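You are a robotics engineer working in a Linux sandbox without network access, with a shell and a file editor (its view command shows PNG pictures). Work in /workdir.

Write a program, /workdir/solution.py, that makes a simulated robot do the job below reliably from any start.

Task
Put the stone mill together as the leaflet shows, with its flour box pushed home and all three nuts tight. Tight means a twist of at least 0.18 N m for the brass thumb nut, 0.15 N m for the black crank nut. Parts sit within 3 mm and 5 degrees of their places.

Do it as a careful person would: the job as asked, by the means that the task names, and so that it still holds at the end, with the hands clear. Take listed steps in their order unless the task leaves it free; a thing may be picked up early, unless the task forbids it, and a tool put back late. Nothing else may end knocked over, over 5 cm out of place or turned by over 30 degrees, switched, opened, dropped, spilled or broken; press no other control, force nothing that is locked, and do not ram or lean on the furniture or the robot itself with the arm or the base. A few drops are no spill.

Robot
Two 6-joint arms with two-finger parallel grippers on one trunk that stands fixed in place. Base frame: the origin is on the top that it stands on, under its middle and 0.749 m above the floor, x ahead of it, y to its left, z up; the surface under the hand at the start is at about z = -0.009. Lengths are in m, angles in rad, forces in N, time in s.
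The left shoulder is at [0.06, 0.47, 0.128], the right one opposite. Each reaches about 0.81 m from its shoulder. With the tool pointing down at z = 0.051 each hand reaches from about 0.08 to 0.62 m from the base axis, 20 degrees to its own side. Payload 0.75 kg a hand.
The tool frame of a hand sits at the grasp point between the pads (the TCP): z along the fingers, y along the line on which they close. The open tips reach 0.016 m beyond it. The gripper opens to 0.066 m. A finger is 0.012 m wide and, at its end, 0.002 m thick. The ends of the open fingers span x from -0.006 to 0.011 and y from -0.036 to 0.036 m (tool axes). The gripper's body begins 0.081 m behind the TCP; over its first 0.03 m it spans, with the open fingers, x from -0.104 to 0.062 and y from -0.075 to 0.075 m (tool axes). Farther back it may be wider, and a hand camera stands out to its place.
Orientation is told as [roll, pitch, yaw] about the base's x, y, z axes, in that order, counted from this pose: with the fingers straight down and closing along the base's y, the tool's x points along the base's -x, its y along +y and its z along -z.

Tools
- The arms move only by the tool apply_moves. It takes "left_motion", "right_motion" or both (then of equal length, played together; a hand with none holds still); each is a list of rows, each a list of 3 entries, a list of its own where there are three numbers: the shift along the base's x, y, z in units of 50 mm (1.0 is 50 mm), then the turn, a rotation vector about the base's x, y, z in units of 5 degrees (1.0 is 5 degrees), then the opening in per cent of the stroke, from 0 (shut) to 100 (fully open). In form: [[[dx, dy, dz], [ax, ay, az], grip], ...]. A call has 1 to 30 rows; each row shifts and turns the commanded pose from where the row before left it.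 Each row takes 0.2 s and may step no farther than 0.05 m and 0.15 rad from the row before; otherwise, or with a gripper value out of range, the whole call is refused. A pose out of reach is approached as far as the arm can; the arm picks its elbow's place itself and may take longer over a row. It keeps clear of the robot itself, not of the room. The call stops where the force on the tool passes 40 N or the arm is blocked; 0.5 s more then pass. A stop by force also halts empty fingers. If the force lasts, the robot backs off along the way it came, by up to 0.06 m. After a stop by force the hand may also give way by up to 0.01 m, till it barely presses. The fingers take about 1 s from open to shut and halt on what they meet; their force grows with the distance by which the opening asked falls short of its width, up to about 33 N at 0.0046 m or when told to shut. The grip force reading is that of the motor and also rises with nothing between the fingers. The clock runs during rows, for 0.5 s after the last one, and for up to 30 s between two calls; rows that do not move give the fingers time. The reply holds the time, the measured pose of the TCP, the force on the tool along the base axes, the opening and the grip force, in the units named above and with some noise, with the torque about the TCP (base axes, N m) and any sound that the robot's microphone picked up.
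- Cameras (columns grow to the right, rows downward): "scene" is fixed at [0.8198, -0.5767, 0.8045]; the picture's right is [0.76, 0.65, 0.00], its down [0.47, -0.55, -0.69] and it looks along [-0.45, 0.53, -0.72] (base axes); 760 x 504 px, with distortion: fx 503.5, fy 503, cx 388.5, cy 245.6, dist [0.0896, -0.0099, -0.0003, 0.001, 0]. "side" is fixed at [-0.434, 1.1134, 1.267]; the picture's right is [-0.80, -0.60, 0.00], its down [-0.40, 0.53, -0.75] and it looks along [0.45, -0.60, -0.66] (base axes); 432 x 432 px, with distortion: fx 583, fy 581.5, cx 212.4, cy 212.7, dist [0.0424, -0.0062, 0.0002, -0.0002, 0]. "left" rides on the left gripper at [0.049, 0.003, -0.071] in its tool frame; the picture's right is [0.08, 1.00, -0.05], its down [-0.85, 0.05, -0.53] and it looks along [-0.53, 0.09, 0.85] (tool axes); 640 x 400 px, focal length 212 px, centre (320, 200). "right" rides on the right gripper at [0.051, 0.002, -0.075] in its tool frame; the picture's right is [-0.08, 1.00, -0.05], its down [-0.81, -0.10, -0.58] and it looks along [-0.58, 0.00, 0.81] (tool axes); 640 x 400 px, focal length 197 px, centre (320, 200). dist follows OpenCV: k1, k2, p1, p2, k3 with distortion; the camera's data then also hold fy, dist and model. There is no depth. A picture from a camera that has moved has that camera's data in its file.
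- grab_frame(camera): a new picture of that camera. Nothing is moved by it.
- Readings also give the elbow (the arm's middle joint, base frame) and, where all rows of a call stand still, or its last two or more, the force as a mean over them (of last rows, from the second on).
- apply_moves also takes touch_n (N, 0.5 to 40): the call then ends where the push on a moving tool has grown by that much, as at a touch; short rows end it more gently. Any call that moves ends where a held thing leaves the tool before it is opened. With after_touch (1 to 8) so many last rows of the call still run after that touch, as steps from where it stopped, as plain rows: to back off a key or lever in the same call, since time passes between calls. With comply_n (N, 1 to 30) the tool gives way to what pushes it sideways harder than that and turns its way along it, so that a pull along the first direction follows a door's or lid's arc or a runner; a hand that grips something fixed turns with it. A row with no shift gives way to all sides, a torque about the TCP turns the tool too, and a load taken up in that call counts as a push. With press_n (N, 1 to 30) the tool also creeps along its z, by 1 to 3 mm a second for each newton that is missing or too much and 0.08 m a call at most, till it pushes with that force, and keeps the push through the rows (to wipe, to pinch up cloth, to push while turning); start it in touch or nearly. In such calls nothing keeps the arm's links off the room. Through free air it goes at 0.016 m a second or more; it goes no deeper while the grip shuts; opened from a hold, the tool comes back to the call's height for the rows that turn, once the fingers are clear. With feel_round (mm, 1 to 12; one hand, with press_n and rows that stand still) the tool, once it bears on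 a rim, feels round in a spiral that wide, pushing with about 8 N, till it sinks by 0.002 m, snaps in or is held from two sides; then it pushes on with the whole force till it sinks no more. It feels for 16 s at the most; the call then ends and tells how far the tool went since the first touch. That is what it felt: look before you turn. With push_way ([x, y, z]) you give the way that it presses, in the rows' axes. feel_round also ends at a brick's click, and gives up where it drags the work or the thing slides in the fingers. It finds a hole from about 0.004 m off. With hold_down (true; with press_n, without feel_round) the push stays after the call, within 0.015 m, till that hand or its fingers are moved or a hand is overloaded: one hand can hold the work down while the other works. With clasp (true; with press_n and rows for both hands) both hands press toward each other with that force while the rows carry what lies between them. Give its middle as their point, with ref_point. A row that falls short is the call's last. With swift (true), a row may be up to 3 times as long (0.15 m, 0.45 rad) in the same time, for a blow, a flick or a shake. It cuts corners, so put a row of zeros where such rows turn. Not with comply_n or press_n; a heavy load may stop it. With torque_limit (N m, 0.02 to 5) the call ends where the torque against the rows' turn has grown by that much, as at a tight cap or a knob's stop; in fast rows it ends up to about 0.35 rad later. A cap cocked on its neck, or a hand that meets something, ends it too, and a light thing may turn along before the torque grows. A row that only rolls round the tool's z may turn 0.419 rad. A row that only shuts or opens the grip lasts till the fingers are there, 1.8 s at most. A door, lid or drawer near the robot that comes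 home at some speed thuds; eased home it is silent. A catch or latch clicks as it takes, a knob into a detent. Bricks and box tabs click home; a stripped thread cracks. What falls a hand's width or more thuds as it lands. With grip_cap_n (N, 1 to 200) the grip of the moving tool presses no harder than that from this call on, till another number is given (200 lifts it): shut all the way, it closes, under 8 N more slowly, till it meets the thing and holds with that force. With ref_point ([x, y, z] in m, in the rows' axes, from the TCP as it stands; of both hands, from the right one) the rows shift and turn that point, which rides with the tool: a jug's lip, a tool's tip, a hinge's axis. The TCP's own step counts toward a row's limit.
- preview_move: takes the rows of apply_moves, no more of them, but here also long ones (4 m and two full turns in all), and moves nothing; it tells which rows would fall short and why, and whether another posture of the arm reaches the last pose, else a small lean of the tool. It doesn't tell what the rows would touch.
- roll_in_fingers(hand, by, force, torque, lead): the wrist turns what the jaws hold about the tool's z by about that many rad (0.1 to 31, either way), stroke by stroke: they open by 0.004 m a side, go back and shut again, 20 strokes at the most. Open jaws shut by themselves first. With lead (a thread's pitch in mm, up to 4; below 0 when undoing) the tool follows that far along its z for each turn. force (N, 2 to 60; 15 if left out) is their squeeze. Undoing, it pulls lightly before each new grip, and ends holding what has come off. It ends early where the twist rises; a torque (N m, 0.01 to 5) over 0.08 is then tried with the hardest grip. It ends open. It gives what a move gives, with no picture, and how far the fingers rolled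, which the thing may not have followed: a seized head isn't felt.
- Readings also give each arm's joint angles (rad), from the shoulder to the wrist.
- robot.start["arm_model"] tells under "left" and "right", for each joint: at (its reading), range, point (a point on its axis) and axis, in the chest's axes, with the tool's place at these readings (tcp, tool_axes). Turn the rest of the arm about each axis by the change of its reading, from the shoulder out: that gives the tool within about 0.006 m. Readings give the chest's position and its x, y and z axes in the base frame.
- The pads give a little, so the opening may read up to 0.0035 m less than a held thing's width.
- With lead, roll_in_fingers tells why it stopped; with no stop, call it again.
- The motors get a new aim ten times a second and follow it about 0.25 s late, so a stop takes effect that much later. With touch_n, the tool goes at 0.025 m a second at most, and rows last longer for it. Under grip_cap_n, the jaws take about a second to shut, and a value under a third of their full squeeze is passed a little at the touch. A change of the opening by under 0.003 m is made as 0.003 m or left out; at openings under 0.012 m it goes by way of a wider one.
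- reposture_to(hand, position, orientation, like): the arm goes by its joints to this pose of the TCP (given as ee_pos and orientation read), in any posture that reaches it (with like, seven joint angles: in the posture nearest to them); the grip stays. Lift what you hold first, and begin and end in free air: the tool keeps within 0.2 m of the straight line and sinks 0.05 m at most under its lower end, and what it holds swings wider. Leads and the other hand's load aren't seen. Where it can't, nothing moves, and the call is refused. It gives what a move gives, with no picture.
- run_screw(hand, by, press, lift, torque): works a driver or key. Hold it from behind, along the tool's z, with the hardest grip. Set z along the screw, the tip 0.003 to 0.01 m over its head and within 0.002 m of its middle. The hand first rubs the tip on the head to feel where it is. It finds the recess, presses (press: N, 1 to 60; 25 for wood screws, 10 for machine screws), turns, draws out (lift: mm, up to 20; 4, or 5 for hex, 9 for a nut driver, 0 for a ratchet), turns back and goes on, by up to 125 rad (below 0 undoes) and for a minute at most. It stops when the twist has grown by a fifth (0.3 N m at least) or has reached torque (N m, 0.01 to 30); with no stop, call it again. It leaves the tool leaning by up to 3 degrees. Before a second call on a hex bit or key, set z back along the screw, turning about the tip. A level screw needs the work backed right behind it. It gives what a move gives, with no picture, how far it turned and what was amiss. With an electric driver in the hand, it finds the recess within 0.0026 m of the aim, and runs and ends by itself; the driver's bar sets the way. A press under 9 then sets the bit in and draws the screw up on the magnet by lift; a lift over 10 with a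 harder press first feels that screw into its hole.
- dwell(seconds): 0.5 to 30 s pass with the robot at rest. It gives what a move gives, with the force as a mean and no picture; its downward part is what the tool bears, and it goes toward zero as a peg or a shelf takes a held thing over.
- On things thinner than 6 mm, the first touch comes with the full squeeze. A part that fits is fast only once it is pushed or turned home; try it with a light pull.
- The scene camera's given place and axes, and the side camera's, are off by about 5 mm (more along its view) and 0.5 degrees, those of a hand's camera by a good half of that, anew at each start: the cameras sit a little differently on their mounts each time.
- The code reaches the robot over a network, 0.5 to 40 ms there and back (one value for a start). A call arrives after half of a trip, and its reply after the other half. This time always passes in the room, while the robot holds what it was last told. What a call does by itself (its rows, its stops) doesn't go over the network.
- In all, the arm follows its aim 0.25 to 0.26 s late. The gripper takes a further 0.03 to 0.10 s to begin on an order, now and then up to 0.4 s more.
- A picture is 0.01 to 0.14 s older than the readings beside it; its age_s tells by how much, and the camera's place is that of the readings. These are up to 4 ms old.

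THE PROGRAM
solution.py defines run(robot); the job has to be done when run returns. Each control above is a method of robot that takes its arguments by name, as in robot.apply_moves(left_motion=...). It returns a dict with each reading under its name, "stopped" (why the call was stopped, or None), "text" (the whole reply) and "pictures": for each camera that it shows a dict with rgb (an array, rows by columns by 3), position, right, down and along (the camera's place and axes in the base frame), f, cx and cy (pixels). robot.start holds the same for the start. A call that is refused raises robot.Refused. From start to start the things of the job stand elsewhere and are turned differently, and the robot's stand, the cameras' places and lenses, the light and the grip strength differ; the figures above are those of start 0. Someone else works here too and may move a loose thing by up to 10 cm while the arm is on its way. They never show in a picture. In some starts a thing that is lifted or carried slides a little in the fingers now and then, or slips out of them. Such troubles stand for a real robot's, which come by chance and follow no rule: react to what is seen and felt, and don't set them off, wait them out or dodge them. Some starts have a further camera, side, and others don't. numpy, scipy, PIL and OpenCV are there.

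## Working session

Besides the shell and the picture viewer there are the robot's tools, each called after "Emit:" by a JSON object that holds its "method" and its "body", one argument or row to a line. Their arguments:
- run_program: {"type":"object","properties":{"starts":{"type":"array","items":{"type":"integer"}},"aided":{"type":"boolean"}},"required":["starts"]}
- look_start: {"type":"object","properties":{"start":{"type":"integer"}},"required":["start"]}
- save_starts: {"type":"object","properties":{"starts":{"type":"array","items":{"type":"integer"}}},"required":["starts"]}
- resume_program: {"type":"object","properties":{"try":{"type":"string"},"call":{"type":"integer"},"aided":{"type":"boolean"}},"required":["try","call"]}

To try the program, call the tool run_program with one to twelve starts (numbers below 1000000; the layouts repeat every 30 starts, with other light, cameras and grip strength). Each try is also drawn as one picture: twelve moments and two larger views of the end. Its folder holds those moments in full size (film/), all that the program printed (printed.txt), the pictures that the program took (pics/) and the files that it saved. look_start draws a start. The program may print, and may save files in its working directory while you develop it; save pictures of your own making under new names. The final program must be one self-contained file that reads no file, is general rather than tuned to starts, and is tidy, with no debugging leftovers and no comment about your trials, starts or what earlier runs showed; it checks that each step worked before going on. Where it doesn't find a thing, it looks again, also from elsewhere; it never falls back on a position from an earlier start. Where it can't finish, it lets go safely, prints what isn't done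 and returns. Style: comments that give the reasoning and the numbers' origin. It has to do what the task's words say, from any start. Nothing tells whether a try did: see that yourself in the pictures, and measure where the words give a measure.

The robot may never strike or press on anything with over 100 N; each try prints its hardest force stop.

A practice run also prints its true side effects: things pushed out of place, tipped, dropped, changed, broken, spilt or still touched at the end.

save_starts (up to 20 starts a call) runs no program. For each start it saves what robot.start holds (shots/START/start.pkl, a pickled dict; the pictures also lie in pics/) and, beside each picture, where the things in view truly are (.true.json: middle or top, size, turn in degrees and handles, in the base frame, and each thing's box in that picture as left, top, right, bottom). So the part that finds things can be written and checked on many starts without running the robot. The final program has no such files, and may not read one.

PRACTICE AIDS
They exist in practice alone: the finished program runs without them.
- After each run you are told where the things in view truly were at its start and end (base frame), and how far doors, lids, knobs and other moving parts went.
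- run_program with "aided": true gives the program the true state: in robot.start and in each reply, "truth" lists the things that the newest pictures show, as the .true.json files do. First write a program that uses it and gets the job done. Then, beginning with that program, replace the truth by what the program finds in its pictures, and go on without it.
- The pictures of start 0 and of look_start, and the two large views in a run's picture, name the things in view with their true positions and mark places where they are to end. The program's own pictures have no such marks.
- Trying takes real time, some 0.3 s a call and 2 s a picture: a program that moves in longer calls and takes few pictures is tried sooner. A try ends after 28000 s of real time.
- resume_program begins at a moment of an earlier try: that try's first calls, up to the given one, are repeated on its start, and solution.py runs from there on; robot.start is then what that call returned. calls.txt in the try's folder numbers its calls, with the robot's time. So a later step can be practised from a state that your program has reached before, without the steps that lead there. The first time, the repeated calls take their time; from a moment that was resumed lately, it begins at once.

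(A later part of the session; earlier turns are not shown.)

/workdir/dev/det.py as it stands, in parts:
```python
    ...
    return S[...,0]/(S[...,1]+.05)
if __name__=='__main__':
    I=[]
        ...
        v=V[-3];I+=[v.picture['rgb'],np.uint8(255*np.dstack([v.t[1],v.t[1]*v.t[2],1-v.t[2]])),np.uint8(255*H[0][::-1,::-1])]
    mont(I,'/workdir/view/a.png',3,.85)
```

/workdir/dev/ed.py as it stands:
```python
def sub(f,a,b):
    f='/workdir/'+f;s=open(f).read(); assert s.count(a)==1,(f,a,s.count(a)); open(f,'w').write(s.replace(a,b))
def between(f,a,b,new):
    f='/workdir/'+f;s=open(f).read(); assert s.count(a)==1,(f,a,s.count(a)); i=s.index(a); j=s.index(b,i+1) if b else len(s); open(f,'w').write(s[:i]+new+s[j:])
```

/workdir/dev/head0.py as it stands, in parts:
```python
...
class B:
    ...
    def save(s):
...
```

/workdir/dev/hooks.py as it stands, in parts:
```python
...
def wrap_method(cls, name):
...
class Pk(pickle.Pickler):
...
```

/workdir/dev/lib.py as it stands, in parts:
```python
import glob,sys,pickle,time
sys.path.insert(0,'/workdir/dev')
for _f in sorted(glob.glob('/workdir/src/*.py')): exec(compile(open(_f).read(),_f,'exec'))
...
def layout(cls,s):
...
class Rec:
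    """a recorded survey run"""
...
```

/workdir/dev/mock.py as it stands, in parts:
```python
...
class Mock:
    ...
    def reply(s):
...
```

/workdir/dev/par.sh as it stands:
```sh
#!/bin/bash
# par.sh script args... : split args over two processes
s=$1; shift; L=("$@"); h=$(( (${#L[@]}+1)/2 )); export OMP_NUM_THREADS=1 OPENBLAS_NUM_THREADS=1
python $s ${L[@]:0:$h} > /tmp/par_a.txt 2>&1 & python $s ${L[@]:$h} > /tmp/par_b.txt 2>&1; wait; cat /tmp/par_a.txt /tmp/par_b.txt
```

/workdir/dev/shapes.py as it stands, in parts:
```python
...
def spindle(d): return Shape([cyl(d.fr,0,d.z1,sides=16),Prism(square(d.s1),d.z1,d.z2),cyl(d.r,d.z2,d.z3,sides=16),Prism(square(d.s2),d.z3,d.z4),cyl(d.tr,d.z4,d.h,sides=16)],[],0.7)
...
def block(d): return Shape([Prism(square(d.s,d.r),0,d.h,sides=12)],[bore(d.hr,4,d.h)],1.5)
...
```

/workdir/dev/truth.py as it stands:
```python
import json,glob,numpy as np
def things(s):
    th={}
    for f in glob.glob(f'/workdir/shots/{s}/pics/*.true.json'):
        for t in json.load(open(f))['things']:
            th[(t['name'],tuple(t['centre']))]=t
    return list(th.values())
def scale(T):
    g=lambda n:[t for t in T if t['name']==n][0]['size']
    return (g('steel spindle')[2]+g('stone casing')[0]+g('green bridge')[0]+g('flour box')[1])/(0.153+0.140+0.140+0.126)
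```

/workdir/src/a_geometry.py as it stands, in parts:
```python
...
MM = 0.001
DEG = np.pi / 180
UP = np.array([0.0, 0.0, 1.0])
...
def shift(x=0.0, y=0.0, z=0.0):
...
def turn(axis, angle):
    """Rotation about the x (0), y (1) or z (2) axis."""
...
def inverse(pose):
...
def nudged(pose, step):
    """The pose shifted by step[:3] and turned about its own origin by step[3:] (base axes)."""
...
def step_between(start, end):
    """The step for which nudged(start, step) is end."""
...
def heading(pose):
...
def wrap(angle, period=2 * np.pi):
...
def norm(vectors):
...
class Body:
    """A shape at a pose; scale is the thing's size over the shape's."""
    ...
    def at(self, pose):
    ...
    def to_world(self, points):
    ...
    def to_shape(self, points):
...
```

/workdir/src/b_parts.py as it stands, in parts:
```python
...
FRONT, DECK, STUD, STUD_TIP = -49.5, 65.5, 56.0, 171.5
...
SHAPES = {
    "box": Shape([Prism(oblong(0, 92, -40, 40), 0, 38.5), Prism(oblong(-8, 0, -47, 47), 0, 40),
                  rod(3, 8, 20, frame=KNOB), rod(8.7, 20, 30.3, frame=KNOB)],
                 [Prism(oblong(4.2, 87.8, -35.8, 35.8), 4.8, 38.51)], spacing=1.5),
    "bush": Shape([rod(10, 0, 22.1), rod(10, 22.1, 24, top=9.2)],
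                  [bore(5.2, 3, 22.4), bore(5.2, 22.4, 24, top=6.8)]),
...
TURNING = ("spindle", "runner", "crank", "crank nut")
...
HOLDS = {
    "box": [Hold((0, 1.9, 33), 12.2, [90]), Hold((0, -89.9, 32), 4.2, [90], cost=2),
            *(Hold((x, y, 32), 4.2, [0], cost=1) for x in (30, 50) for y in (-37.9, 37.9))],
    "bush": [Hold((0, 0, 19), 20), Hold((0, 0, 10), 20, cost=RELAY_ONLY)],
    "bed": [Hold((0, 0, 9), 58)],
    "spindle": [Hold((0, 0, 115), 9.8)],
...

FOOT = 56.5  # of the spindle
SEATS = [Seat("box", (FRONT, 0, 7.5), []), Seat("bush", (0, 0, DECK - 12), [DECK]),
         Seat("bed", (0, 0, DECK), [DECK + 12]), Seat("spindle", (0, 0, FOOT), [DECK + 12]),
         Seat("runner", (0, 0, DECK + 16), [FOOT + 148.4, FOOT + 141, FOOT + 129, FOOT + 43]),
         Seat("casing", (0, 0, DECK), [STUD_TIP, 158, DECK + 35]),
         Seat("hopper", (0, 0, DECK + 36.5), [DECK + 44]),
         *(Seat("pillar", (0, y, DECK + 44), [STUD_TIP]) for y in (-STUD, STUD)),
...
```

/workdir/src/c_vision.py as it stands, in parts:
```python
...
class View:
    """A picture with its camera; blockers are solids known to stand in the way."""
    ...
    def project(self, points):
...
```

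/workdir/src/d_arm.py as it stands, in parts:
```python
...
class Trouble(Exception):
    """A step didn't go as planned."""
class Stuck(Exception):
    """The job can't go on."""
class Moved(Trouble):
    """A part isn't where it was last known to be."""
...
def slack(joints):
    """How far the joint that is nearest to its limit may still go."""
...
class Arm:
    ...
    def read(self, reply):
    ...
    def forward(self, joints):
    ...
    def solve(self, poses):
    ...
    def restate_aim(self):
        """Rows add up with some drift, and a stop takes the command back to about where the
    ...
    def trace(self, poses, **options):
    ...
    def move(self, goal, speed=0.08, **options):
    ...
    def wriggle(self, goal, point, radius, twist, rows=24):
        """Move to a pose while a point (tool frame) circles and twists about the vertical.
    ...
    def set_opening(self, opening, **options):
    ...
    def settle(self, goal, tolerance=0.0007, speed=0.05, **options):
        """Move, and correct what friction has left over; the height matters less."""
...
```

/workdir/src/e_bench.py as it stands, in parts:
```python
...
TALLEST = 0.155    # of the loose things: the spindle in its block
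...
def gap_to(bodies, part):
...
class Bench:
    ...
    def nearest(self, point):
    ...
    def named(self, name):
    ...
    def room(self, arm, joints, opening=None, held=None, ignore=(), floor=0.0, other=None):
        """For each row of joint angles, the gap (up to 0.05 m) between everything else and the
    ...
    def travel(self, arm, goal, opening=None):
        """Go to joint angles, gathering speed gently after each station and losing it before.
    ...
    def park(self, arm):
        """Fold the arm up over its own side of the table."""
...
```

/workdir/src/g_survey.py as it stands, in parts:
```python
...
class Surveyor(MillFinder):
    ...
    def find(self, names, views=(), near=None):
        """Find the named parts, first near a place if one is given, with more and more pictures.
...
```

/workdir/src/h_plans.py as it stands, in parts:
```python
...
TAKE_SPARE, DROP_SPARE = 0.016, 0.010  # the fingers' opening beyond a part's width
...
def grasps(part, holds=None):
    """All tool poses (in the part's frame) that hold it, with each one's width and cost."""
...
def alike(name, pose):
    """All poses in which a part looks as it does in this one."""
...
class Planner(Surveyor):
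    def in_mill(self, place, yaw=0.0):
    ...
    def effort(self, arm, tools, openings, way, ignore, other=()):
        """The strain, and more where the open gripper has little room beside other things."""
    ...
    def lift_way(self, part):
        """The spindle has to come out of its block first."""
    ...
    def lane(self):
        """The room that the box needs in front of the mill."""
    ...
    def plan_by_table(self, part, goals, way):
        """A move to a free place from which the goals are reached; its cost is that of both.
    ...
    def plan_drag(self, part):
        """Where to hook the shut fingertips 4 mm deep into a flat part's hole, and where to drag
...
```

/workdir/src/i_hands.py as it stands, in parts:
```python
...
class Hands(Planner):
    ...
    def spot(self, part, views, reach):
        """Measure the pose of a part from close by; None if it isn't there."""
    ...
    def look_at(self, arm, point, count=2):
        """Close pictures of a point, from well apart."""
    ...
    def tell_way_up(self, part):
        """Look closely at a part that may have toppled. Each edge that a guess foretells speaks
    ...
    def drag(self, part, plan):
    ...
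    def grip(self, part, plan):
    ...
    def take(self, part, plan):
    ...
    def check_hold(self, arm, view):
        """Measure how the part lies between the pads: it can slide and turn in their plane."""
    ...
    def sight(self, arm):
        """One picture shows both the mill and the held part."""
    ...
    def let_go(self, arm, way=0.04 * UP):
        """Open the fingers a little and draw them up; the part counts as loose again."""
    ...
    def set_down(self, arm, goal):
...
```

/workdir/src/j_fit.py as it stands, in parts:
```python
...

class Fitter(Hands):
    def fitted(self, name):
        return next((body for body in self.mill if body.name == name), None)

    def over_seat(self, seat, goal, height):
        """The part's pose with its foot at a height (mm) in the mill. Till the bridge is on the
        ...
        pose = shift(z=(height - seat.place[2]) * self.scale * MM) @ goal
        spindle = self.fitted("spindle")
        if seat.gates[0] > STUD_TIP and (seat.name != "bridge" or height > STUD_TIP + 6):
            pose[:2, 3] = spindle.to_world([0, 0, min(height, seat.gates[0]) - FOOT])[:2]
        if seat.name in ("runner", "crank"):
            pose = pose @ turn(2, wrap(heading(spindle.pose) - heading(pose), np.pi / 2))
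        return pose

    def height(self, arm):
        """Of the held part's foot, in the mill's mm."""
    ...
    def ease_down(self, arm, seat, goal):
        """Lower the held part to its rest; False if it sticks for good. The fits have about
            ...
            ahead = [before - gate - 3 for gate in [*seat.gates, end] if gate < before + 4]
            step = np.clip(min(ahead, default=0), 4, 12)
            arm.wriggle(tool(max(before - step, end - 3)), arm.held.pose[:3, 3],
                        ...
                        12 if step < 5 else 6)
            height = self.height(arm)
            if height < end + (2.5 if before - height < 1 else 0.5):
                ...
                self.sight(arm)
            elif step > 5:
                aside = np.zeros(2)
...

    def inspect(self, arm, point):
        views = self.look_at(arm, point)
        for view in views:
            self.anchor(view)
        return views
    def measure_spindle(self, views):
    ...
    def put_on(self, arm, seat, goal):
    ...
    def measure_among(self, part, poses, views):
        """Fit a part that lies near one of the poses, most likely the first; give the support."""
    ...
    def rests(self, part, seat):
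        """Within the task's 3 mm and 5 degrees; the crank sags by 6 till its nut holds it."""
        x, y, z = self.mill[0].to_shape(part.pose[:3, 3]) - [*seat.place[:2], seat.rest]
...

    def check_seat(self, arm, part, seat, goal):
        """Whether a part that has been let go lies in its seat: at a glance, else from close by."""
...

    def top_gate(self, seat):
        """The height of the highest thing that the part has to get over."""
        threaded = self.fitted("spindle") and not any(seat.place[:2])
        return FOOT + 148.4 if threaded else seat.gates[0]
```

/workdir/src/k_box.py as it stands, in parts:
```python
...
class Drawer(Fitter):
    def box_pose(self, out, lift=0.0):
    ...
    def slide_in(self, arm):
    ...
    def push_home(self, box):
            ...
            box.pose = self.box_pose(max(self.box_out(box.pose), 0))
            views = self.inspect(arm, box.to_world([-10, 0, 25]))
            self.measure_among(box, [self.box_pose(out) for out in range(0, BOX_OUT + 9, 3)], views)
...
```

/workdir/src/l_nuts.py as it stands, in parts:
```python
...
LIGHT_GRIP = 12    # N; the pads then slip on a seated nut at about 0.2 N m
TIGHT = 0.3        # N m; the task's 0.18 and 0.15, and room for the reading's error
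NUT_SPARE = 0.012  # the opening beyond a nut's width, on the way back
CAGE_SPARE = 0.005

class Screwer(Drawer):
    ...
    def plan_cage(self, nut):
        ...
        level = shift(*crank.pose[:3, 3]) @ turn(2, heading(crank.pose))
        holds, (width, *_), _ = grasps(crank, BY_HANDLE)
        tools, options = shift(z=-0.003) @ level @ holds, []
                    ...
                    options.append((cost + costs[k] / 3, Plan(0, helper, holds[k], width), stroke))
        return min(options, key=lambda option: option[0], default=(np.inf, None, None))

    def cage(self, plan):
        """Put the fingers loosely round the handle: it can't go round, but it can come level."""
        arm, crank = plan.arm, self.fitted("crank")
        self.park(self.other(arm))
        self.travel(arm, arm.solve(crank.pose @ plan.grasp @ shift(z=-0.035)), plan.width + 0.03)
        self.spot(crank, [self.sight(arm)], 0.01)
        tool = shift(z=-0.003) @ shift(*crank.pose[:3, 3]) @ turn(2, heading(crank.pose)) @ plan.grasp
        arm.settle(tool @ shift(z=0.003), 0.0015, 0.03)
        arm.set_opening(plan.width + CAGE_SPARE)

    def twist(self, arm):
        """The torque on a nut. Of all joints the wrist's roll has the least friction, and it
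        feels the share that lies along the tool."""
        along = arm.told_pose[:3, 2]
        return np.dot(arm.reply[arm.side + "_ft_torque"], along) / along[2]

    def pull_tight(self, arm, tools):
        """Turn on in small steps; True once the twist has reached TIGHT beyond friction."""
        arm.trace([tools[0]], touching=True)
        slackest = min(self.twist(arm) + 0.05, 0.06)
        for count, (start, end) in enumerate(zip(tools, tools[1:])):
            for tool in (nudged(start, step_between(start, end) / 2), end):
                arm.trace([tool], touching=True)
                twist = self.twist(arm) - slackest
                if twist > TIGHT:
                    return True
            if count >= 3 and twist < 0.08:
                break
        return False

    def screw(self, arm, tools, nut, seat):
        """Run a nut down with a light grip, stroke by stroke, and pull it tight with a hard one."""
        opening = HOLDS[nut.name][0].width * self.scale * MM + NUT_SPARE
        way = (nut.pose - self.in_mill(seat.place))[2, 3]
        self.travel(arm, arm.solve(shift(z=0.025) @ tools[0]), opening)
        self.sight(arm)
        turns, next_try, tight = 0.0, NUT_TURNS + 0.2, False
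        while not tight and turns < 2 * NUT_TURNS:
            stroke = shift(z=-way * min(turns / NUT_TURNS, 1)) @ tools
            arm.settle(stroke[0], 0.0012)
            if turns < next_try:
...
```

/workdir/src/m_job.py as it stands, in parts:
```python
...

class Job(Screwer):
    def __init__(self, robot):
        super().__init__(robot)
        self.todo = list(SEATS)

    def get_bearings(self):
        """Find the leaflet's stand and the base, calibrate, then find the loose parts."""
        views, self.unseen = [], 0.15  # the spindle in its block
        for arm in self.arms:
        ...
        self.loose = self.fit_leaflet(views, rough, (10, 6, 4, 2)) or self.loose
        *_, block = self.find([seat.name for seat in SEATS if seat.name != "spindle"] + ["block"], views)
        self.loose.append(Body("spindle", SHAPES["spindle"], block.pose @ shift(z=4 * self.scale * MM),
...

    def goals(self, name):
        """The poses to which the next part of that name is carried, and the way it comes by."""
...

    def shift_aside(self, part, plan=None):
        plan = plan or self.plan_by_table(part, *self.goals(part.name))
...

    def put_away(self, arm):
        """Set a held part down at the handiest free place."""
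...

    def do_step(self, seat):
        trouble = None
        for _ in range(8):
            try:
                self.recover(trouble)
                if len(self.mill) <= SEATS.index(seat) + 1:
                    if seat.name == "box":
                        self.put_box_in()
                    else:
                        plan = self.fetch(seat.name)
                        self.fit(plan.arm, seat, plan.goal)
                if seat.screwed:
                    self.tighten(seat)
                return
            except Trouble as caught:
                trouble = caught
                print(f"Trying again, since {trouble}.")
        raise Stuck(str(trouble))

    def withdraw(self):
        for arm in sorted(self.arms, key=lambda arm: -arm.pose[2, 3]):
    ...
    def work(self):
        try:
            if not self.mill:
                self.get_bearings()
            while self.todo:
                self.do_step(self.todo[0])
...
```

```bash
cd /workdir/dev && cat > /tmp/e2.py <<'E'
import sys; sys.path.insert(0,'/workdir/dev')
from ed import *
import re
between('src/j_fit.py','''    def fitted(self''','''    def over_seat''','''    def top_gate(self, seat):
        """The height of the highest thing that the part has to get over."""
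        threaded = any(body.name == "spindle" for body in self.mill) and not any(seat.place[:2])
        return SPINDLE_TIP if threaded else seat.gates[0]

''')
between('src/j_fit.py','''    def check_seat(self''',None,'''    def nearest_goal(self, part, seat):
        goals = alike(seat.name, self.in_mill(seat.place, seat.yaw))
        return goals[np.abs(wrap(heading(goals) - heading(part.pose))).argmin()]

    def by_seat(self, part, seat):
        """Whether a part of the seat's kind is in it or over it."""
        x, y, z = self.mill[0].to_shape(part.pose[:3, 3]) - seat.place
        return part.name == seat.name and np.hypot(x, y) < 25 and z > -10

    def seen_by_seat(self, part, seat):
        """Look closely for a part in its seat or caught above it, and measure it."""
        goal = self.nearest_goal(part, seat)
        home = self.over_seat(seat, goal, seat.rest)
        poses = [home @ turn(1, SAG * (seat.name == "crank")), part.pose]
        poses += [self.over_seat(seat, goal, z) for z in np.arange(seat.rest, seat.gates[0] + 3, 5)]
        poses += [shift(z=0.006) @ home @ turn(0, tilt * DEG) for tilt in (-7, 7)]
        views = self.inspect(self.mill[0].to_world([*seat.place[:2], seat.rest + 20]))
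        return self.measure_among(part, poses, views) > 0.33

    def check_seat(self, arm, part, seat):
        """Measure a part that has just been let go: at a glance, else from close by."""
        home = self.over_seat(seat, self.nearest_goal(part, seat), seat.rest)
        poses = [home @ turn(1, SAG * (seat.name == "crank")), part.pose]
        if not (self.rests(part, seat) and self.measure_among(part, poses, [self.sight(arm)]) > 0.5
                and self.rests(part, seat)):
            part.pose = poses[1]
            if not self.seen_by_seat(part, seat):
                raise Moved(part)

    def see_home(self, part, seat):
        """Take hold again of a part that has stayed up, till it lies in its seat."""
        for _ in range(4):
            goal = self.nearest_goal(part, seat)
            if self.rests(part, seat):
                self.loose.remove(part)
                free = seat.name in ("hopper", *TURNING) or seat.screwed
                self.mill.append(part if free else part.at(goal))
                return
            plan = self.plan(part, goal[None], 0.01 * UP)
            if plan.arm is None:
                break
            arm = plan.arm
            self.grip(part, plan)
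            self.sight(arm)
            lifted = self.over_seat(seat, goal, self.height(arm) + 4) @ inverse(arm.held.pose)
            arm.move(lifted, 0.02, touching=True)
            self.sight(arm)
            self.ease_down(arm, seat, goal)
            part = self.let_go(arm)
            self.check_seat(arm, part, seat)
        raise Trouble(f"the {seat.name} is stuck above its seat")
''')
between('src/j_fit.py','''    def inspect(self''','''        for view in views:
            self.anchor''','''    def inspect(self, point, arm=None):
        """Close pictures of a point on the mill, by the hand that is there unless one is named."""
        arm = arm or min(self.arms, key=lambda arm: norm(arm.pose[:3, 3] - point))
        self.park(self.other(arm))
        views = self.look_at(arm, point)
''')
sub('src/j_fit.py','''class Fitter(''','''SAG = 6 * DEG  # of the crank on the spindle's square, till its nut holds it


class Fitter(''')
sub('src/j_fit.py','''"""Within the task's 3 mm and 5 degrees; the crank sags by 6 till its nut holds it."""''','''"""Within the task's 3 mm and 5 degrees; a nut comes straight only as it is turned."""''')
sub('src/b_parts.py','FOOT = 56.5  # of the spindle\n','FOOT = 56.5  # of the spindle\nSPINDLE_TIP = FOOT + 148.40\n')
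for f in('b_parts','j_fit','l_nuts','m_job'):
    p=f'/workdir/src/{f}.py';s=open(p).read();open(p,'w').write(s.replace('self.fitted(','self.named(').replace('FOOT + 148.40','@@').replace('FOOT + 148.4','SPINDLE_TIP').replace('@@','FOOT + 148.4'))
sub('src/k_box.py','self.inspect(arm, box.to_world([-10, 0, 25]))','self.inspect(box.to_world([-10, 0, 25]))')

# ---- nuts
sub('src/l_nuts.py','''TIGHT = 0.3        # N m; the task's 0.18 and 0.15, and room for the reading's error
''','''TIGHT = 0.3        # N m; the task's 0.18 and 0.15, and room for the reading's error
ENOUGH = 0.22      # N m; will do where the pads keep slipping even in the hardest grip
''')
between('src/l_nuts.py','''        crank = self.named("crank")
        level''','''        holds, (width''','''        crank, level = self.named("crank"), self.in_mill(SEATS[-2].place, SEATS[-2].yaw)
''')
between('src/l_nuts.py','''    def cage(self''',None,'''    def cage(self, plan):
        """Put the fingers loosely round the handle: it can't go round, but it can come level.
        Then lead it to where the leaflet shows it."""
        arm, crank = plan.arm, self.named("crank")
        self.park(self.other(arm))
        self.travel(arm, arm.solve(crank.pose @ plan.grasp @ shift(z=-0.035)), plan.width + 0.03)
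        self.spot(crank, [self.sight(arm)], 0.01)
        goal = self.in_mill(SEATS[-2].place, SEATS[-2].yaw)
        yaws = np.linspace(heading(inverse(goal) @ crank.pose), 2 * DEG, 6)  # 2 degrees of play
        tools = shift(z=-0.003) @ goal @ turn(2, yaws) @ plan.grasp @ shift(z=0.003)
        arm.settle(tools[0], 0.0015, 0.03)
        arm.set_opening(plan.width + CAGE_SPARE)
        arm.trace(tools, touching=True)
        crank.pose = goal

    def twist(self, arm):
        """The torque on a nut. Of all joints the wrist's roll has the least friction (0.04 N m),
        and it feels the share that lies along the tool."""
        along = arm.told_pose[:3, 2]
        return np.dot(arm.reply[arm.side + "_ft_torque"], along) / along[2] - 0.04

    def pull_tight(self, arm, tools):
        """Turn on in steps of 4 degrees till the twist is TIGHT; give the highest one felt."""
        tools, peak = [tool for a, b in zip(tools[:12], tools[1:])
                       for tool in (nudged(a, step_between(a, b) / 2), b)], 0.0
        for count, tool in enumerate(tools):
            arm.trace([tool], touching=True)
            peak = max(peak, self.twist(arm))
            if peak > TIGHT or count >= 6 and peak < 0.1:
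                break
        return peak

    def screw(self, arm, tools, nut, seat):
        """Run a nut down with a light grip, stroke by stroke, and pull it tight with a hard one."""
        opening = HOLDS[nut.name][0].width * self.scale * MM + NUT_SPARE
        way = (nut.pose - self.in_mill(seat.place))[2, 3]
        needed = NUT_TURNS if way > 0.002 else 1.0
        self.travel(arm, arm.solve(shift(z=0.025) @ tools[0]), opening)
        self.sight(arm)
        turns, next_try, peaks, tight = 0.0, needed + 0.2, [], False
        while not tight and turns < needed + 4 and np.sum(np.greater(peaks, 0.1)) < 4:
            stroke = shift(z=-way * min(turns / needed, 1)) @ tools
            arm.settle(stroke[0], 0.0012)
            if turns < next_try:
                arm.set_opening(0, grip_cap_n=LIGHT_GRIP)
                if not arm.trace(stroke[1:], touching=True, torque_limit=0.1 if turns > needed - 2 else 0.5):
                    next_try = turns
            else:
                arm.set_opening(0, grip_cap_n=200)
                peaks.append(self.pull_tight(arm, stroke))
                tight = peaks[-1] > TIGHT or np.sum(np.greater(peaks, ENOUGH)) > 1
                next_try = turns + 0.5 * (peaks[-1] < 0.1)
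            arm.set_opening(opening, grip_cap_n=200)
            reached = np.argmin(norm(arm.solve(stroke) - arm.joints))
            turns += max(reached, 1) / 48
            if not tight:
                arm.trace(stroke[reached::-1])
                arm.restate_aim()
        arm.move(shift(z=0.03) @ arm.pose, 0.05)
        nut.pose = shift(z=-way) @ nut.pose
        return tight

    def tighten(self, seat):
        nut = self.mill[-1]
        nut.pose = self.over_seat(seat, self.in_mill(seat.place), self.mill[0].to_shape(nut.pose[:3, 3])[2])
        if seat.name == "crank nut":  # the spindle turns freely, so the crank has to be held
            cost, cage, (tools, arm) = self.plan_cage(nut)
        else:
            (cost, tools, arm), cage = self.best_stroke(nut, self.arms), None
        if not np.isfinite(cost):
            raise Stuck(f"the {seat.name} can't be reached for turning")
        self.cage(cage) if cage else self.park(self.other(arm))
        try:
            tight = self.screw(arm, tools, nut, seat)
        finally:
            if cage:
                cage.arm.set_opening(cage.width + 0.025)
                cage.arm.move(cage.arm.pose @ shift(z=-0.035), 0.04)
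        views = self.inspect(nut.middle, arm)
        if self.measure_among(nut, shift(z=np.array([0, 0.003, 0.006])) @ nut.pose, views) < 0.3 and not tight:
            raise Moved(self.mill.pop(), "has come off")
        if not tight or self.mill[0].to_shape(nut.pose[:3, 3])[2] > seat.place[2] + 2.5:
            raise Trouble(f"the {seat.name} isn't tight")
''')
sub('src/l_nuts.py','default=(np.inf, None, None))','default=(np.inf, None, (None, None)))')

# ---- job
between('src/m_job.py','''class Job(''','''    def get_bearings''','''class Job(Screwer):
    def __init__(self, robot):
        super().__init__(robot)
        self.todo = list(SEATS)
        self.lost = []      # parts that have to be looked for
        self.carried = None  # the plan by which the latest part was taken

''')
sub('src/m_job.py','[], 0.15  # the spindle in its block','[], TALLEST')
between('src/m_job.py','''        *_, block = self.find(''','''    def goals(''','''        self.find(["block"] + [seat.name for seat in SEATS if seat.name != "spindle"], views)
        self.loose.append(self.spindle_in_block())

    def spindle_in_block(self):
        pose = self.named("block").pose @ shift(z=4 * self.scale * MM)
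        return Body("spindle", SHAPES["spindle"], pose, self.scale)

''')
between('src/m_job.py','''    def shift_aside(''','''    def put_away(''','''    def movable(self):
        """The loose parts that can be set down elsewhere; the spindle doesn't stand by itself."""
        return [part for part in self.loose if part.name in HOLDS and part.name != "spindle"]

    def shift_aside(self, part, dearest=np.inf):
        """Move a part to a free and handy place, if there is a plan that costs less than that."""
        plan = self.plan_by_table(part, *self.goals(part.name))
        if plan.cost < dearest:
            self.take(part, plan)
            self.set_down(plan.arm, plan.goal)
        return plan.cost < dearest

    def make_room(self, part):
        """No hand gets at the part: shift a close neighbour, or else drag the part itself."""
        for other in sorted(self.movable(), key=lambda other: gap_to([other], part)):
            if other is not part and gap_to([other], part) < 0.06 and self.shift_aside(other):
                return
        plan = self.plan_drag(part)
        if plan.arm is None:
            raise Stuck(f"no hand can get at the {part.name}")
        self.drag(part, plan)

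    def in_the_way(self, part):
        """Whether a part lies in the box's lane, or where the growing mill would shut it in."""
        if gap_to([self.lane()], part) < 0 or gap_to(self.mill, part) > 0.08:
            return gap_to([self.lane()], part) < 0
        earlier = itertools.takewhile(lambda seat: seat.name != part.name, SEATS)
        built = [Body(seat.name, SHAPES[seat.name], self.in_mill(seat.place, seat.yaw), self.scale)
                 for seat in earlier]
        holds, widths, extra = grasps(part)
        now, later = (min(np.min(extra + self.effort(arm, part.pose @ holds, widths + TAKE_SPARE,
                                                     self.lift_way(part), [part], others))
                          for arm in self.arms) for others in ([], built))
        return later > now + 2

    def fetch(self, name):
        """Take up a part in a hold that suits its seat, by way of the table if need be."""
        for _ in range(6):
            plan, part = min(((self.plan(part, *self.goals(name)), part) for part in self.loose
                              if part.name == name), key=lambda found: found[0].cost)
            if plan.cost > 5 and part in self.movable() and self.shift_aside(part, plan.cost - 0.5):
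                continue
            if plan.arm is None:
                self.make_room(part)
                continue
            if name in ("runner", "bridge", "crank"):
                self.measure_spindle(self.inspect(self.named("spindle").to_world([0, 0, 110]), plan.arm))
            self.carried = plan
            return self.take(part, plan)
        raise Stuck(f"no hand can bring the {name} to its seat")

    def put_box_in(self):
        if norm(self.named("box").pose[:3, 3] - self.box_pose(20)[:3, 3]) > 0.04:
            for part in self.movable():
                if part.name != "box" and self.in_the_way(part):
                    self.shift_aside(part)
            self.fetch("box")
            self.slide_in(self.carried.arm)
        self.push_home(self.named("box"))

    def put_in(self, seat):
        part = next((part for part in self.loose if self.by_seat(part, seat)), None)
        if part is None:
            if not any(arm.held for arm in self.arms):
                self.fetch(seat.name)
            arm = self.carried.arm
            self.put_on(arm, seat, self.carried.goal)
            part = self.let_go(arm)
            self.check_seat(arm, part, seat)
        self.see_home(part, seat)

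    def look_for(self, part, seat):
        """Find a lost part: by its seat if it was over that, the spindle in its block, else
        on the table."""
        last = part.middle * [1, 1, 0]
        if seat.gates and self.by_seat(part, seat) and self.seen_by_seat(part, seat):
            return self.loose.append(part)
        if part.name == "spindle":
            part, arm = self.spindle_in_block(), self.nearest(self.named("block").middle)
            self.loose.append(part)  # for the arm to keep clear of
            try:
                views = self.look_at(arm, part.middle, 1)
            finally:
                self.loose.remove(part)
            if self.spot(part, views, 0.015):
                return self.loose.append(part)
        self.find([part.name], near=last)

    def miss(self, part):
        """Note that a part isn't where it was; the spindle may have gone with its block."""
        for body in [self.named("block")] * (part.name == "spindle" and part in self.loose) + [part]:
            self.lost.append(body)
            if body in self.loose:
                self.loose.remove(body)

    def recover(self, seat):
        """Get back to knowing where everything is, and to empty hands but for the spindle."""
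        for arm in self.arms:
            if arm.held and arm.held.name != "spindle":
                self.put_away(arm)
        while self.lost:
            self.look_for(self.lost[0], seat)
            self.lost.pop(0)
        while self.doubtful:
            self.tell_way_up(self.doubtful.pop())

''')
between('src/m_job.py','''    def do_step(''','''    def withdraw(''','''    def do_step(self, seat):
        for _ in range(8):
            try:
                if not self.loose or self.unseen and not self.lost:
                    self.get_bearings()
                self.recover(seat)
                if seat.name == "box":
                    return self.put_box_in()
                if len(self.mill) + len(self.todo) == len(SEATS) + 1:
                    self.put_in(seat)
                return self.tighten(seat) if seat.screwed else None
            except Trouble as trouble:
                print(f"At the {seat.name}: {trouble}.")
                if isinstance(trouble, Moved):
                    self.miss(trouble.part)
        raise Stuck(f"the {seat.name} has failed eight times")

''')
sub('src/m_job.py','''            if not self.mill:
                self.get_bearings()
            while self.todo:''','''            while self.todo:''')
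E
python /tmp/e2.py && cd /workdir && dev/build.sh && cd dev && python - <<'E'
import sys; sys.path.insert(0,'/workdir/dev')
from lib import *
M=pickle.load(open('mills.pkl','rb'));D=[]
for r in sorted(glob.glob('/workdir/runs/022_*')):
    R=Rec(r);s=R.n%30;P=layout(Job,s).mill[0].pose;Q=R.J.mill[0].pose;D.append(step_between(P,Q)[[0,1,5]]*[1000,1000,57]);print(s,D[-1]);M[s]=Q
pickle.dump(M,open('mills.pkl','wb'))
E
```

```text
0 [ 1.93  5.04 -0.33]
1 [ 16.5  -14.98  -0.15]
3 [-11.41   2.69  -0.08]
7 [-2.14  1.52  1.45]
8 [ 4.67 -3.74  1.47]
10 [-3.96  0.83 -0.01]
11 [-10.36   0.14  -0.64]
17 [-16.59   2.85  -1.04]
18 [8.68 9.37 0.27]
20 [  -9.47  -19.31 -179.05]
26 [-19.04   3.36  -0.1 ]
28 [-8.52 -4.26  0.04]
```

```bash
cd /workdir && cat runs/022_start50/out.log; python - <<'E'
import pickle,cv2,numpy as np,sys
sys.path.insert(0,'/workdir/dev')
from lib import *
ims=[]
for n in range(30):
    J=layout(Job,n);V=View(J.robot.start['pictures']['scene']);u,v=V.project(J.mill[0].middle).astype(int)
    im=cv2.resize(V.picture['rgb'][max(v-70,0):v+90,max(u-80,0):u+80],(200,200));cv2.putText(im,str(n),(3,18),0,.6,(0,255,255),2);ims.append(im)
Image.fromarray(np.vstack([np.hstack(ims[i:i+6]) for i in range(0,30,6)])).save('/workdir/view/a.png')
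E
```

```text
[18 19s] bases [(array([0.23, 0.18]), np.float64(134.82940402074667), 0.94)]
[105 268s] mill [223.74 159.57  -9.03] yaw 135.3 scale 0.9473 20 true table -0.009 [0.9501347708894877]
[148 350s] views 33
[148 350s] STATE surveyed
[148 350s] cpu 99.293766019
```

View /workdir/view/a.png

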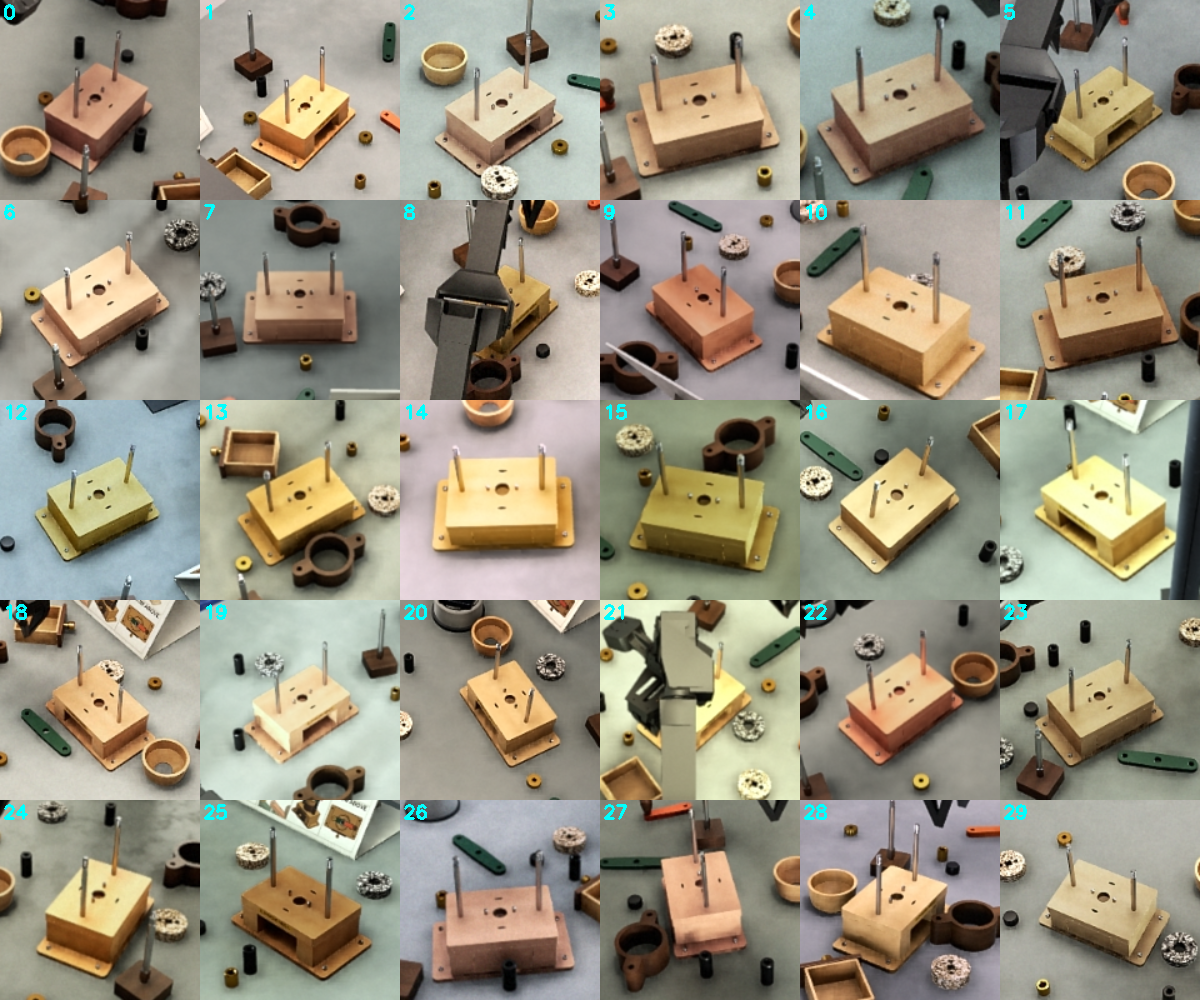

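```bash
cd /workdir/dev && python - <<'E'
from ed import *
sub('dev/dry.py','from mock import *\n',"exec(open('/workdir/dev/lib.py').read());exec(open('/workdir/dev/mock.py').read().replace('from lib import *','').replace('__main__','x'))\n")
sub('dev/dry.py','    def check_hold(s,*a): pass\n','''    def check_hold(s,*a): pass
    def look_for(s,part,seat): s.loose.append(part)
    def look(s,arm): return View(s.robot.start['pictures'][arm.side])
''')
E
time ./par.sh dry.py 3 26; grep -h -A3 "HOOK\|Traceback" /tmp/dry/*/out.log | head -20
```

```text
3 29s sim 1211 [runR3.8/0 [busL5.1/30 
     At the bed: the bed doesn't go on. 
     At the bed: the bed doesn't go on. 
     At the bed: the bed doesn't go on. 
     At the bed: the bed doesn't go on. 
     At the bed: the bed doesn't go on. 
     At the bed: the bed doesn't go on. 
     At the bed: the bed doesn't go on. 
     At the bed: the bed doesn't go on. 
     Stopped, since the bed has failed eight times. Not done: bed, spindle, runner, casing, hopper, pillar, pillar, bridge, thumb nut, thumb nut, crank, crank nut.
26 18s sim 252 [briL3.1/0 [bedR4.3/-10 
     CRASH erse(arm.held.pose)
           ~~~~~~~~~~~~~~^^^^^^^^^^^^^^^^^^^^
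  File "/workdir/src/j_fit.py", line 20, in over_seat
    spindle = self.named("spindle")
  File "/workdir/src/e_bench.py", line 50, in named
    return next(body for body in self.mill + self.loose if body.name == name)
StopIteration

[144 252s] Traceback (most recent call last):
  File "hooks", line 56, in dev_run
  File "/workdir/dev/dry.py", line 28, in main
    J.work()
real	0m30.889s
user	0m47.766s
sys	0m2.123s
```

```bash
cd /workdir/dev && grep -A32 "===== bed" /tmp/dry/3/out.log | cut -c1-140 | tail -24
```

```text
[140 241s]   anchor [-0.  0.  0. -0.  0. -0.]
[142 244s]     to [-0.  80.5] err [ 0.4  0.4  4.1  0.3 -0.3 -0. ] F [-1. -1. -0.]
[143 248s]     to [-0.  80.5] err [ 0.4  0.4  4.1  0.3 -0.3 -0. ] F [-1. -1. -0.]
[144 248s]     to [-0.3 88.8] err [ 0.3  0.4  4.2  0.3 -0.3 -0. ] F [-1. -1. -0.]
[144 248s]   anchor [-0.  0.  0. -0.  0. -0.]
[145 250s]     to [-0.3 81.2] err [ 0.4  0.4  4.1  0.3 -0.3 -0. ] F [-1. -1. -0.]
[146 252s]     to [-0.  80.5] err [ 0.4  0.4  4.1  0.3 -0.3 -0. ] F [-1. -1. -0.]
[147 253s]     to [ 0.  88.8] err [ 0.3  0.3  4.1  0.3 -0.3 -0. ] F [-1. -1. -0.]
[147 253s]   anchor [-0.  0.  0. -0.  0. -0.]
[148 255s]     to [ 0.  81.2] err [ 0.4  0.4  4.1  0.3 -0.3 -0. ] F [-1. -1. -0.]
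[149 258s]     to [-0.  80.5] err [ 0.4  0.4  4.1  0.3 -0.3 -0. ] F [-1. -1. -0.]
[150 259s]     to [ 0.5 88.9] err [ 0.3  0.4  4.2  0.3 -0.3 -0. ] F [-1. -1. -0.]
[150 259s]   anchor [-0.  0.  0. -0.  0. -0.]
[151 261s]     to [ 0.5 81.3] err [ 0.4  0.4  4.1  0.3 -0.3 -0. ] F [-1. -1. -0.]
[152 263s]     to [-0.  80.5] err [ 0.4  0.4  4.1  0.3 -0.3 -0. ] F [-1. -1. -0.]
[153 264s]     to [-0.8 88.8] err [ 0.3  0.4  4.5  0.4 -0.3 -0. ] F [-1. -1. -0.]
[153 264s]   anchor [-0.  0.  0. -0.  0. -0.]
[154 266s]     to [-0.8 81.6] err [ 0.4  0.4  4.1  0.3 -0.3 -0. ] F [-1. -1. -0.]
[155 268s]     to [-0.  80.5] err [ 0.4  0.4  4.2  0.3 -0.3 -0. ] F [-1. -1. -0.]
[156 268s]     to [ 0.8 88.9] err [ 0.4  0.3  4.2  0.3 -0.3 -0. ] F [-1. -1. -0.]
[156 268s]   anchor [-0.  0.  0. -0.  0. -0.]
[157 270s]     to [ 0.8 81.3] err [ 0.4  0.4  4.1  0.3 -0.3 -0. ] F [-1. -1. -0.]
[158 272s]     to [-0.  80.5] err [ 0.3  0.5  4.1  0.3 -0.3  0. ] F [-1. -1. -0.]
[159 273s]     to [-0.2 88.8] err [ 0.2  0.4  4.2  0.3 -0.3  0. ] F [-1. -1. -0.]
```

```bash
cd /workdir/dev && python - <<'E'
from ed import *
sub('dev/dry.py','class M2(','Arm.leads=lambda s,j:np.zeros((2,6))\nclass M2(')
between('src/j_fit.py','''        spindle = self.named("spindle")
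        if seat.gates[0]''','''        return pose''','''        if seat.gates[0] > STUD_TIP and (seat.name != "bridge" or height > STUD_TIP + 6):
            spindle = self.named("spindle")
            pose[:2, 3] = spindle.to_world([0, 0, min(height, SPINDLE_TIP) - FOOT])[:2]
            if seat.name in ("runner", "crank"):
                pose = pose @ turn(2, wrap(heading(spindle.pose) - heading(pose), np.pi / 2))
''')
between('src/j_fit.py','''            step = np.clip(min(ahead''','''            height = self.height(arm)''','''            free = min(ahead, default=0) > 5
            step = min(*ahead, 12) if free else 4 + 0.3 * catches
            arm.wriggle(tool(max(before - step, end - 3)), arm.held.pose[:3, 3],
                        0.0006 if free else 0.001, twist * (1 + catches / 3) * DEG,
                        6 if free else 12)
''')
sub('src/j_fit.py','elif step > 5:','elif free:')
E
time ./par.sh dry.py $(seq 0 29); grep -h -A3 "HOOK\|Traceback" /tmp/dry/*/out.log | head -20
```

```text
Still running in the background as job /tmp/bash_jobs.1000/7c820242254a (pid 6467).
```

```bash
cat /tmp/bash_jobs.1000/7c820242254a/stdout | cut -c1-230 | uniq -c | cut -c6-
```

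```text
 1 0 46s sim 1647 [thuNL3.4/0 [boxL4.0/-40 [busR4.5/-10 <r a128 t40> thuNR4.6/50 <l a293 t0> craR4.9/30 <l a135 t20>
 1 1 39s sim 1603 [busR3.9/0 [thuNR2.9/0 casR4.5/40 <r a293 t0> <r a128 t20> <l a90 t50>
 1 2 44s sim 1629 [bedR3.5/0 [thuNR2.6/0 <r a293 t0> <r a293 t0> <l a75 t50>
 1 3 47s sim 1620 [runR3.8/0 [busL5.1/30 [briR-0.1/-35 
 1      At the bridge: the bridge had to be dragged into reach. <r a293 t0> <l a135 t30> <l a113 t50>
 1 4 45s sim 1474 [bedR4.2/-10 <l a293 t0> [thuNR3.5/-10 <l a285 t0> <l a285 t0>
 1 5 32s sim 1536 [hopL2.4/-6 runR4.7/-60 <r a113 t40> <l a300 t0> craR4.5/40 <l a150 t20>
 1 6 44s sim 1582 [pilL3.7/0 [busR4.6/-20 runL4.7/-60 briR4.8/-50 <l a105 t20> <l a285 t0> <l a150 t20>
 1 7 45s sim 1509 [casL3.3/-10 [briL5.7/-20 <r a300 t0> <l a300 t0> craL4.6/-50 <l a158 t20>
 1 8 31s sim 1551 [craNL3.2/0 <r a300 t0> <l a300 t0> <l a120 t30>
 1 9 41s sim 1447 [hopL2.0/-6 <l a293 t0> <l a293 t0> <l a285 t0>
 1 10 42s sim 1660 [bedL4.0/0 busR5.1/-50 [casR4.9/-10 <r a105 t40> <l a293 t0> [craR4.6/10 <l a135 t30>
 1 11 38s sim 1635 [runL3.4/0 [boxR3.8/-10 [busL3.9/-20 <l a113 t20> <l a293 t0> <l a135 t20>
 1 12 46s sim 1525 [casR5.6/20 [busL3.7/-30 [runL5.8/-40 casR4.8/50 [briR3.9/0 <l a285 t0> <l a285 t0> <l a285 t0>
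 1 13 46s sim 1431 [bedR5.1/-40 <l a300 t0> <l a293 t0> craNR4.7/-50 <l a293 t0>
 1 14 42s sim 1644 [hopL2.7/-6 [busL4.8/-30 [bedR4.9/0 runL4.8/40 <r a120 t30> <l a300 t0> <l a120 t40>
 1 15 38s sim 1557 [casR2.5/0 <r a285 t0> <r a300 t0> <l a90 t50>
 1 16 35s sim 1667 [runL3.4/0 [briL3.4/0 [craNL3.0/10 [bedR4.8/-10 <l a120 t20> [thuNR4.1/-10 <l a293 t0> <l a150 t20>
 1 17 78s sim 1582 [bedL3.3/0 [boxL4.2/50 
 3      At the box: there is no clear way for the left arm. 
 1      At the box: there is no clear way for the left arm. <l a293 t0> <l a293 t0> 
 1      At the crank: there is no clear way for the left arm. 
 1      At the crank: there is no clear way for the left arm. <l a278 t0>
 1 18 51s sim 1560 [briL5.0/20 [thuNL3.0/0 [busR4.5/-10 [bedR4.3/-10 runL5.1/-60 <l a300 t0> <l a293 t0> [craR4.6/-20 <l a285 t0>
 1 19 40s sim 1568 [casL3.3/0 busR5.3/-60 bedR4.8/40 <r a120 t30> <l a300 t0> <l a113 t40>
 1 20 52s sim 534 [runL2.6/-10 [busL3.9/-40 
 8      At the pillar: there is no clear way for the left arm. 
 1      Stopped, since the pillar has failed eight times. Not done: pillar, bridge, thumb nut, thumb nut, crank, crank nut.
 1 21 38s sim 1589 [bedL4.4/10 [runL4.6/0 <r a135 t20> <l a300 t0> <l a128 t40>
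 1 22 41s sim 1572 [bedR3.7/0 [runR4.7/0 <r a293 t0> <l a143 t30> <l a113 t50>
 1 23 57s sim 369 [casL2.9/0 [pilL3.2/-10 [busL4.5/40 bedR4.6/10 
 8      At the bed: there is no clear way for the right arm. 
 1      Stopped, since the bed has failed eight times. Not done: bed, spindle, runner, casing, hopper, pillar, pillar, bridge, thumb nut, thumb nut, crank, crank nut.
 1 24 38s sim 1588 [runR3.3/-10 [hopR2.3/-6 <r a293 t0> <r a300 t0> <l a75 t50>
 1 25 46s sim 1509 [busL3.6/0 [pilL3.0/0 <l a300 t0> <l a293 t0> <l a285 t0>
 1 26 50s sim 1566 [briL3.1/0 [bedR4.3/-10 <l a150 t20> [thuNR3.7/0 <l a285 t0> [craR4.0/0 <l a293 t0>
 1 27 46s sim 1585 [hopL3.0/-6 [runL4.6/0 <l a128 t20> [thuNR4.0/-20 <l a285 t0> <l a158 t20>
 1 28 42s sim 1703 [runL3.6/0 [casL3.2/0 [busR4.8/10 <r a105 t40> [thuNR4.5/-20 <l a293 t0> [craR4.2/0 <l a135 t30>
 1 29 55s sim 1449 casR4.9/-50 briR4.9/-50 <l a285 t0> thuNL4.9/-60 <l a293 t0> 
 3      At the crank nut: there is no clear way for the left arm. 
 1      At the crank nut: there is no clear way for the left arm. <l a285 t0>
```

```bash
cd /workdir/dev && cat > dry2.py <<'E'
exec(open('/workdir/dev/dry.py').read().replace("__name__=='__main__'","0"))
@wrap_method(Bench,'route')
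def _(old,s,arm,a,b):
    try: return old(s,arm,a,b)
    except Trouble:
        E=np.array([a,b]);P=arm.forward(E)
        builtins.print('FAIL',[f.name for f in traceback.extract_stack() if 'src' in f.filename][-4:],arm.side,arm.held and arm.held.name,'\n',E,'\n',P[:,:3,3],'room',s.room(arm,E,held=arm.held)*1000,'slack',slack(E),'other',s.other(arm).joints,'mill',s.mill[0].pose[:3,3],[(b.pose[:2,3],heading(b.pose)) for b in s.loose if b.name=='leaflet'])
        Pk(open(f'/tmp/route{n}.pkl','wb')).dump((s.__dict__,arm.side,a,b));raise Stuck('x')
for n in map(int,sys.argv[1:]): dry(n)
E
time ./par.sh dry2.py 17 29 20 23 | grep -v Stopped
```

```text
FAIL ['fetch', 'shift_aside', 'set_down', 'travel'] left box 
 [[-1.49  0.71  1.18 -0.89  0.78 -1.84]
 [-0.99  0.    2.44  0.9   1.21  0.72]] 
 [[ 0.   -0.17  0.09]
 [ 0.3   0.38  0.07]] room [26.75 40.  ] slack [0.43 0.47] other [-0.   -0.55  1.7   0.    1.7  -0.  ] mill [ 0.23  0.08 -0.01] [(array([0.66, 0.08]), np.float64(-2.4085543677521746))]
FAIL ['withdraw', 'put_away', 'set_down', 'travel'] left box 
 [[-1.49  0.71  1.18 -0.89  0.78 -1.84]
 [ 0.17 -0.06  2.52 -1.41  0.73 -0.95]] 
 [[ 0.   -0.17  0.09]
 [ 0.38  0.39  0.07]] room [26.75 40.  ] slack [0.43 0.38] other [-0.   -0.55  1.7   0.    1.7  -0.  ] mill [ 0.23  0.08 -0.01] [(array([0.66, 0.08]), np.float64(-2.4085543677521746))]
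17 16s sim 55 [bedL3.3/0 [boxL4.2/50 
     CRASH ^^^^^^^^^^^^^^^^^^^^^^^^^^^^^^^
  File "hooks", line 38, in <lambda>
  File "/workdir/dev/dry2.py", line 8, in _
    Pk(open(f'/tmp/route{n}.pkl','wb')).dump((s.__dict__,arm.side,a,b));raise Stuck('x')
                                                                        ^^^^^^^^^^^^^^^^
Stuck: x

FAIL ['take', 'grip', 'reach_for', 'travel'] left None 
 [[ 0.   -0.55  1.7  -0.    1.7  -0.  ]
 [-0.84  0.62  1.23 -0.28  1.05  0.88]] 
 [[0.29 0.47 0.35]
 [0.4  0.02 0.07]] room [50.    9.07] slack [0.38 0.52] other [-0.   -0.55  1.7   0.    1.7   0.  ] mill [ 0.31  0.15 -0.  ] []
29 35s sim 1152 casR4.9/-50 briR4.9/-50 <l a285 t0> thuNL4.9/-60 <l a293 t0> 
FAIL ['take', 'grip', 'reach_for', 'travel'] left None 
 [[-0.82 -0.08  1.74 -0.18  1.47  1.55]
 [-1.9   0.7   1.    0.38  1.05 -0.82]] 
 [[ 0.26  0.2   0.21]
 [-0.08 -0.13  0.11]] room [39.8  25.02] slack [0.61 0.42] other [ 0.   -0.55  1.7   0.    1.7   0.  ] mill [ 0.22  0.16 -0.01] []
20 36s sim 534 [runL2.6/-10 [busL3.9/-40 
FAIL ['do_step', 'put_in', 'put_on', 'travel'] right bed 
 [[ 1.04  0.33  1.72 -0.19  1.12 -1.39]
 [ 1.05  0.82  0.66  0.09  1.51  2.59]] 
 [[ 0.3  -0.13  0.06]
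 [ 0.34  0.05  0.12]] room [32.79 22.23] slack [0.82 0.08] other [ 0.   -0.55  1.7  -0.    1.7   0.  ] mill [ 0.34  0.05 -0.01] [(array([0.56, 0.4 ]), np.float64(-1.361356816555577))]
23 21s sim 248 [casL2.9/0 [pilL3.2/-10 [busL4.5/40 bedR4.6/10 
real	0m58.655s
user	1m47.416s
sys	0m3.011s
```

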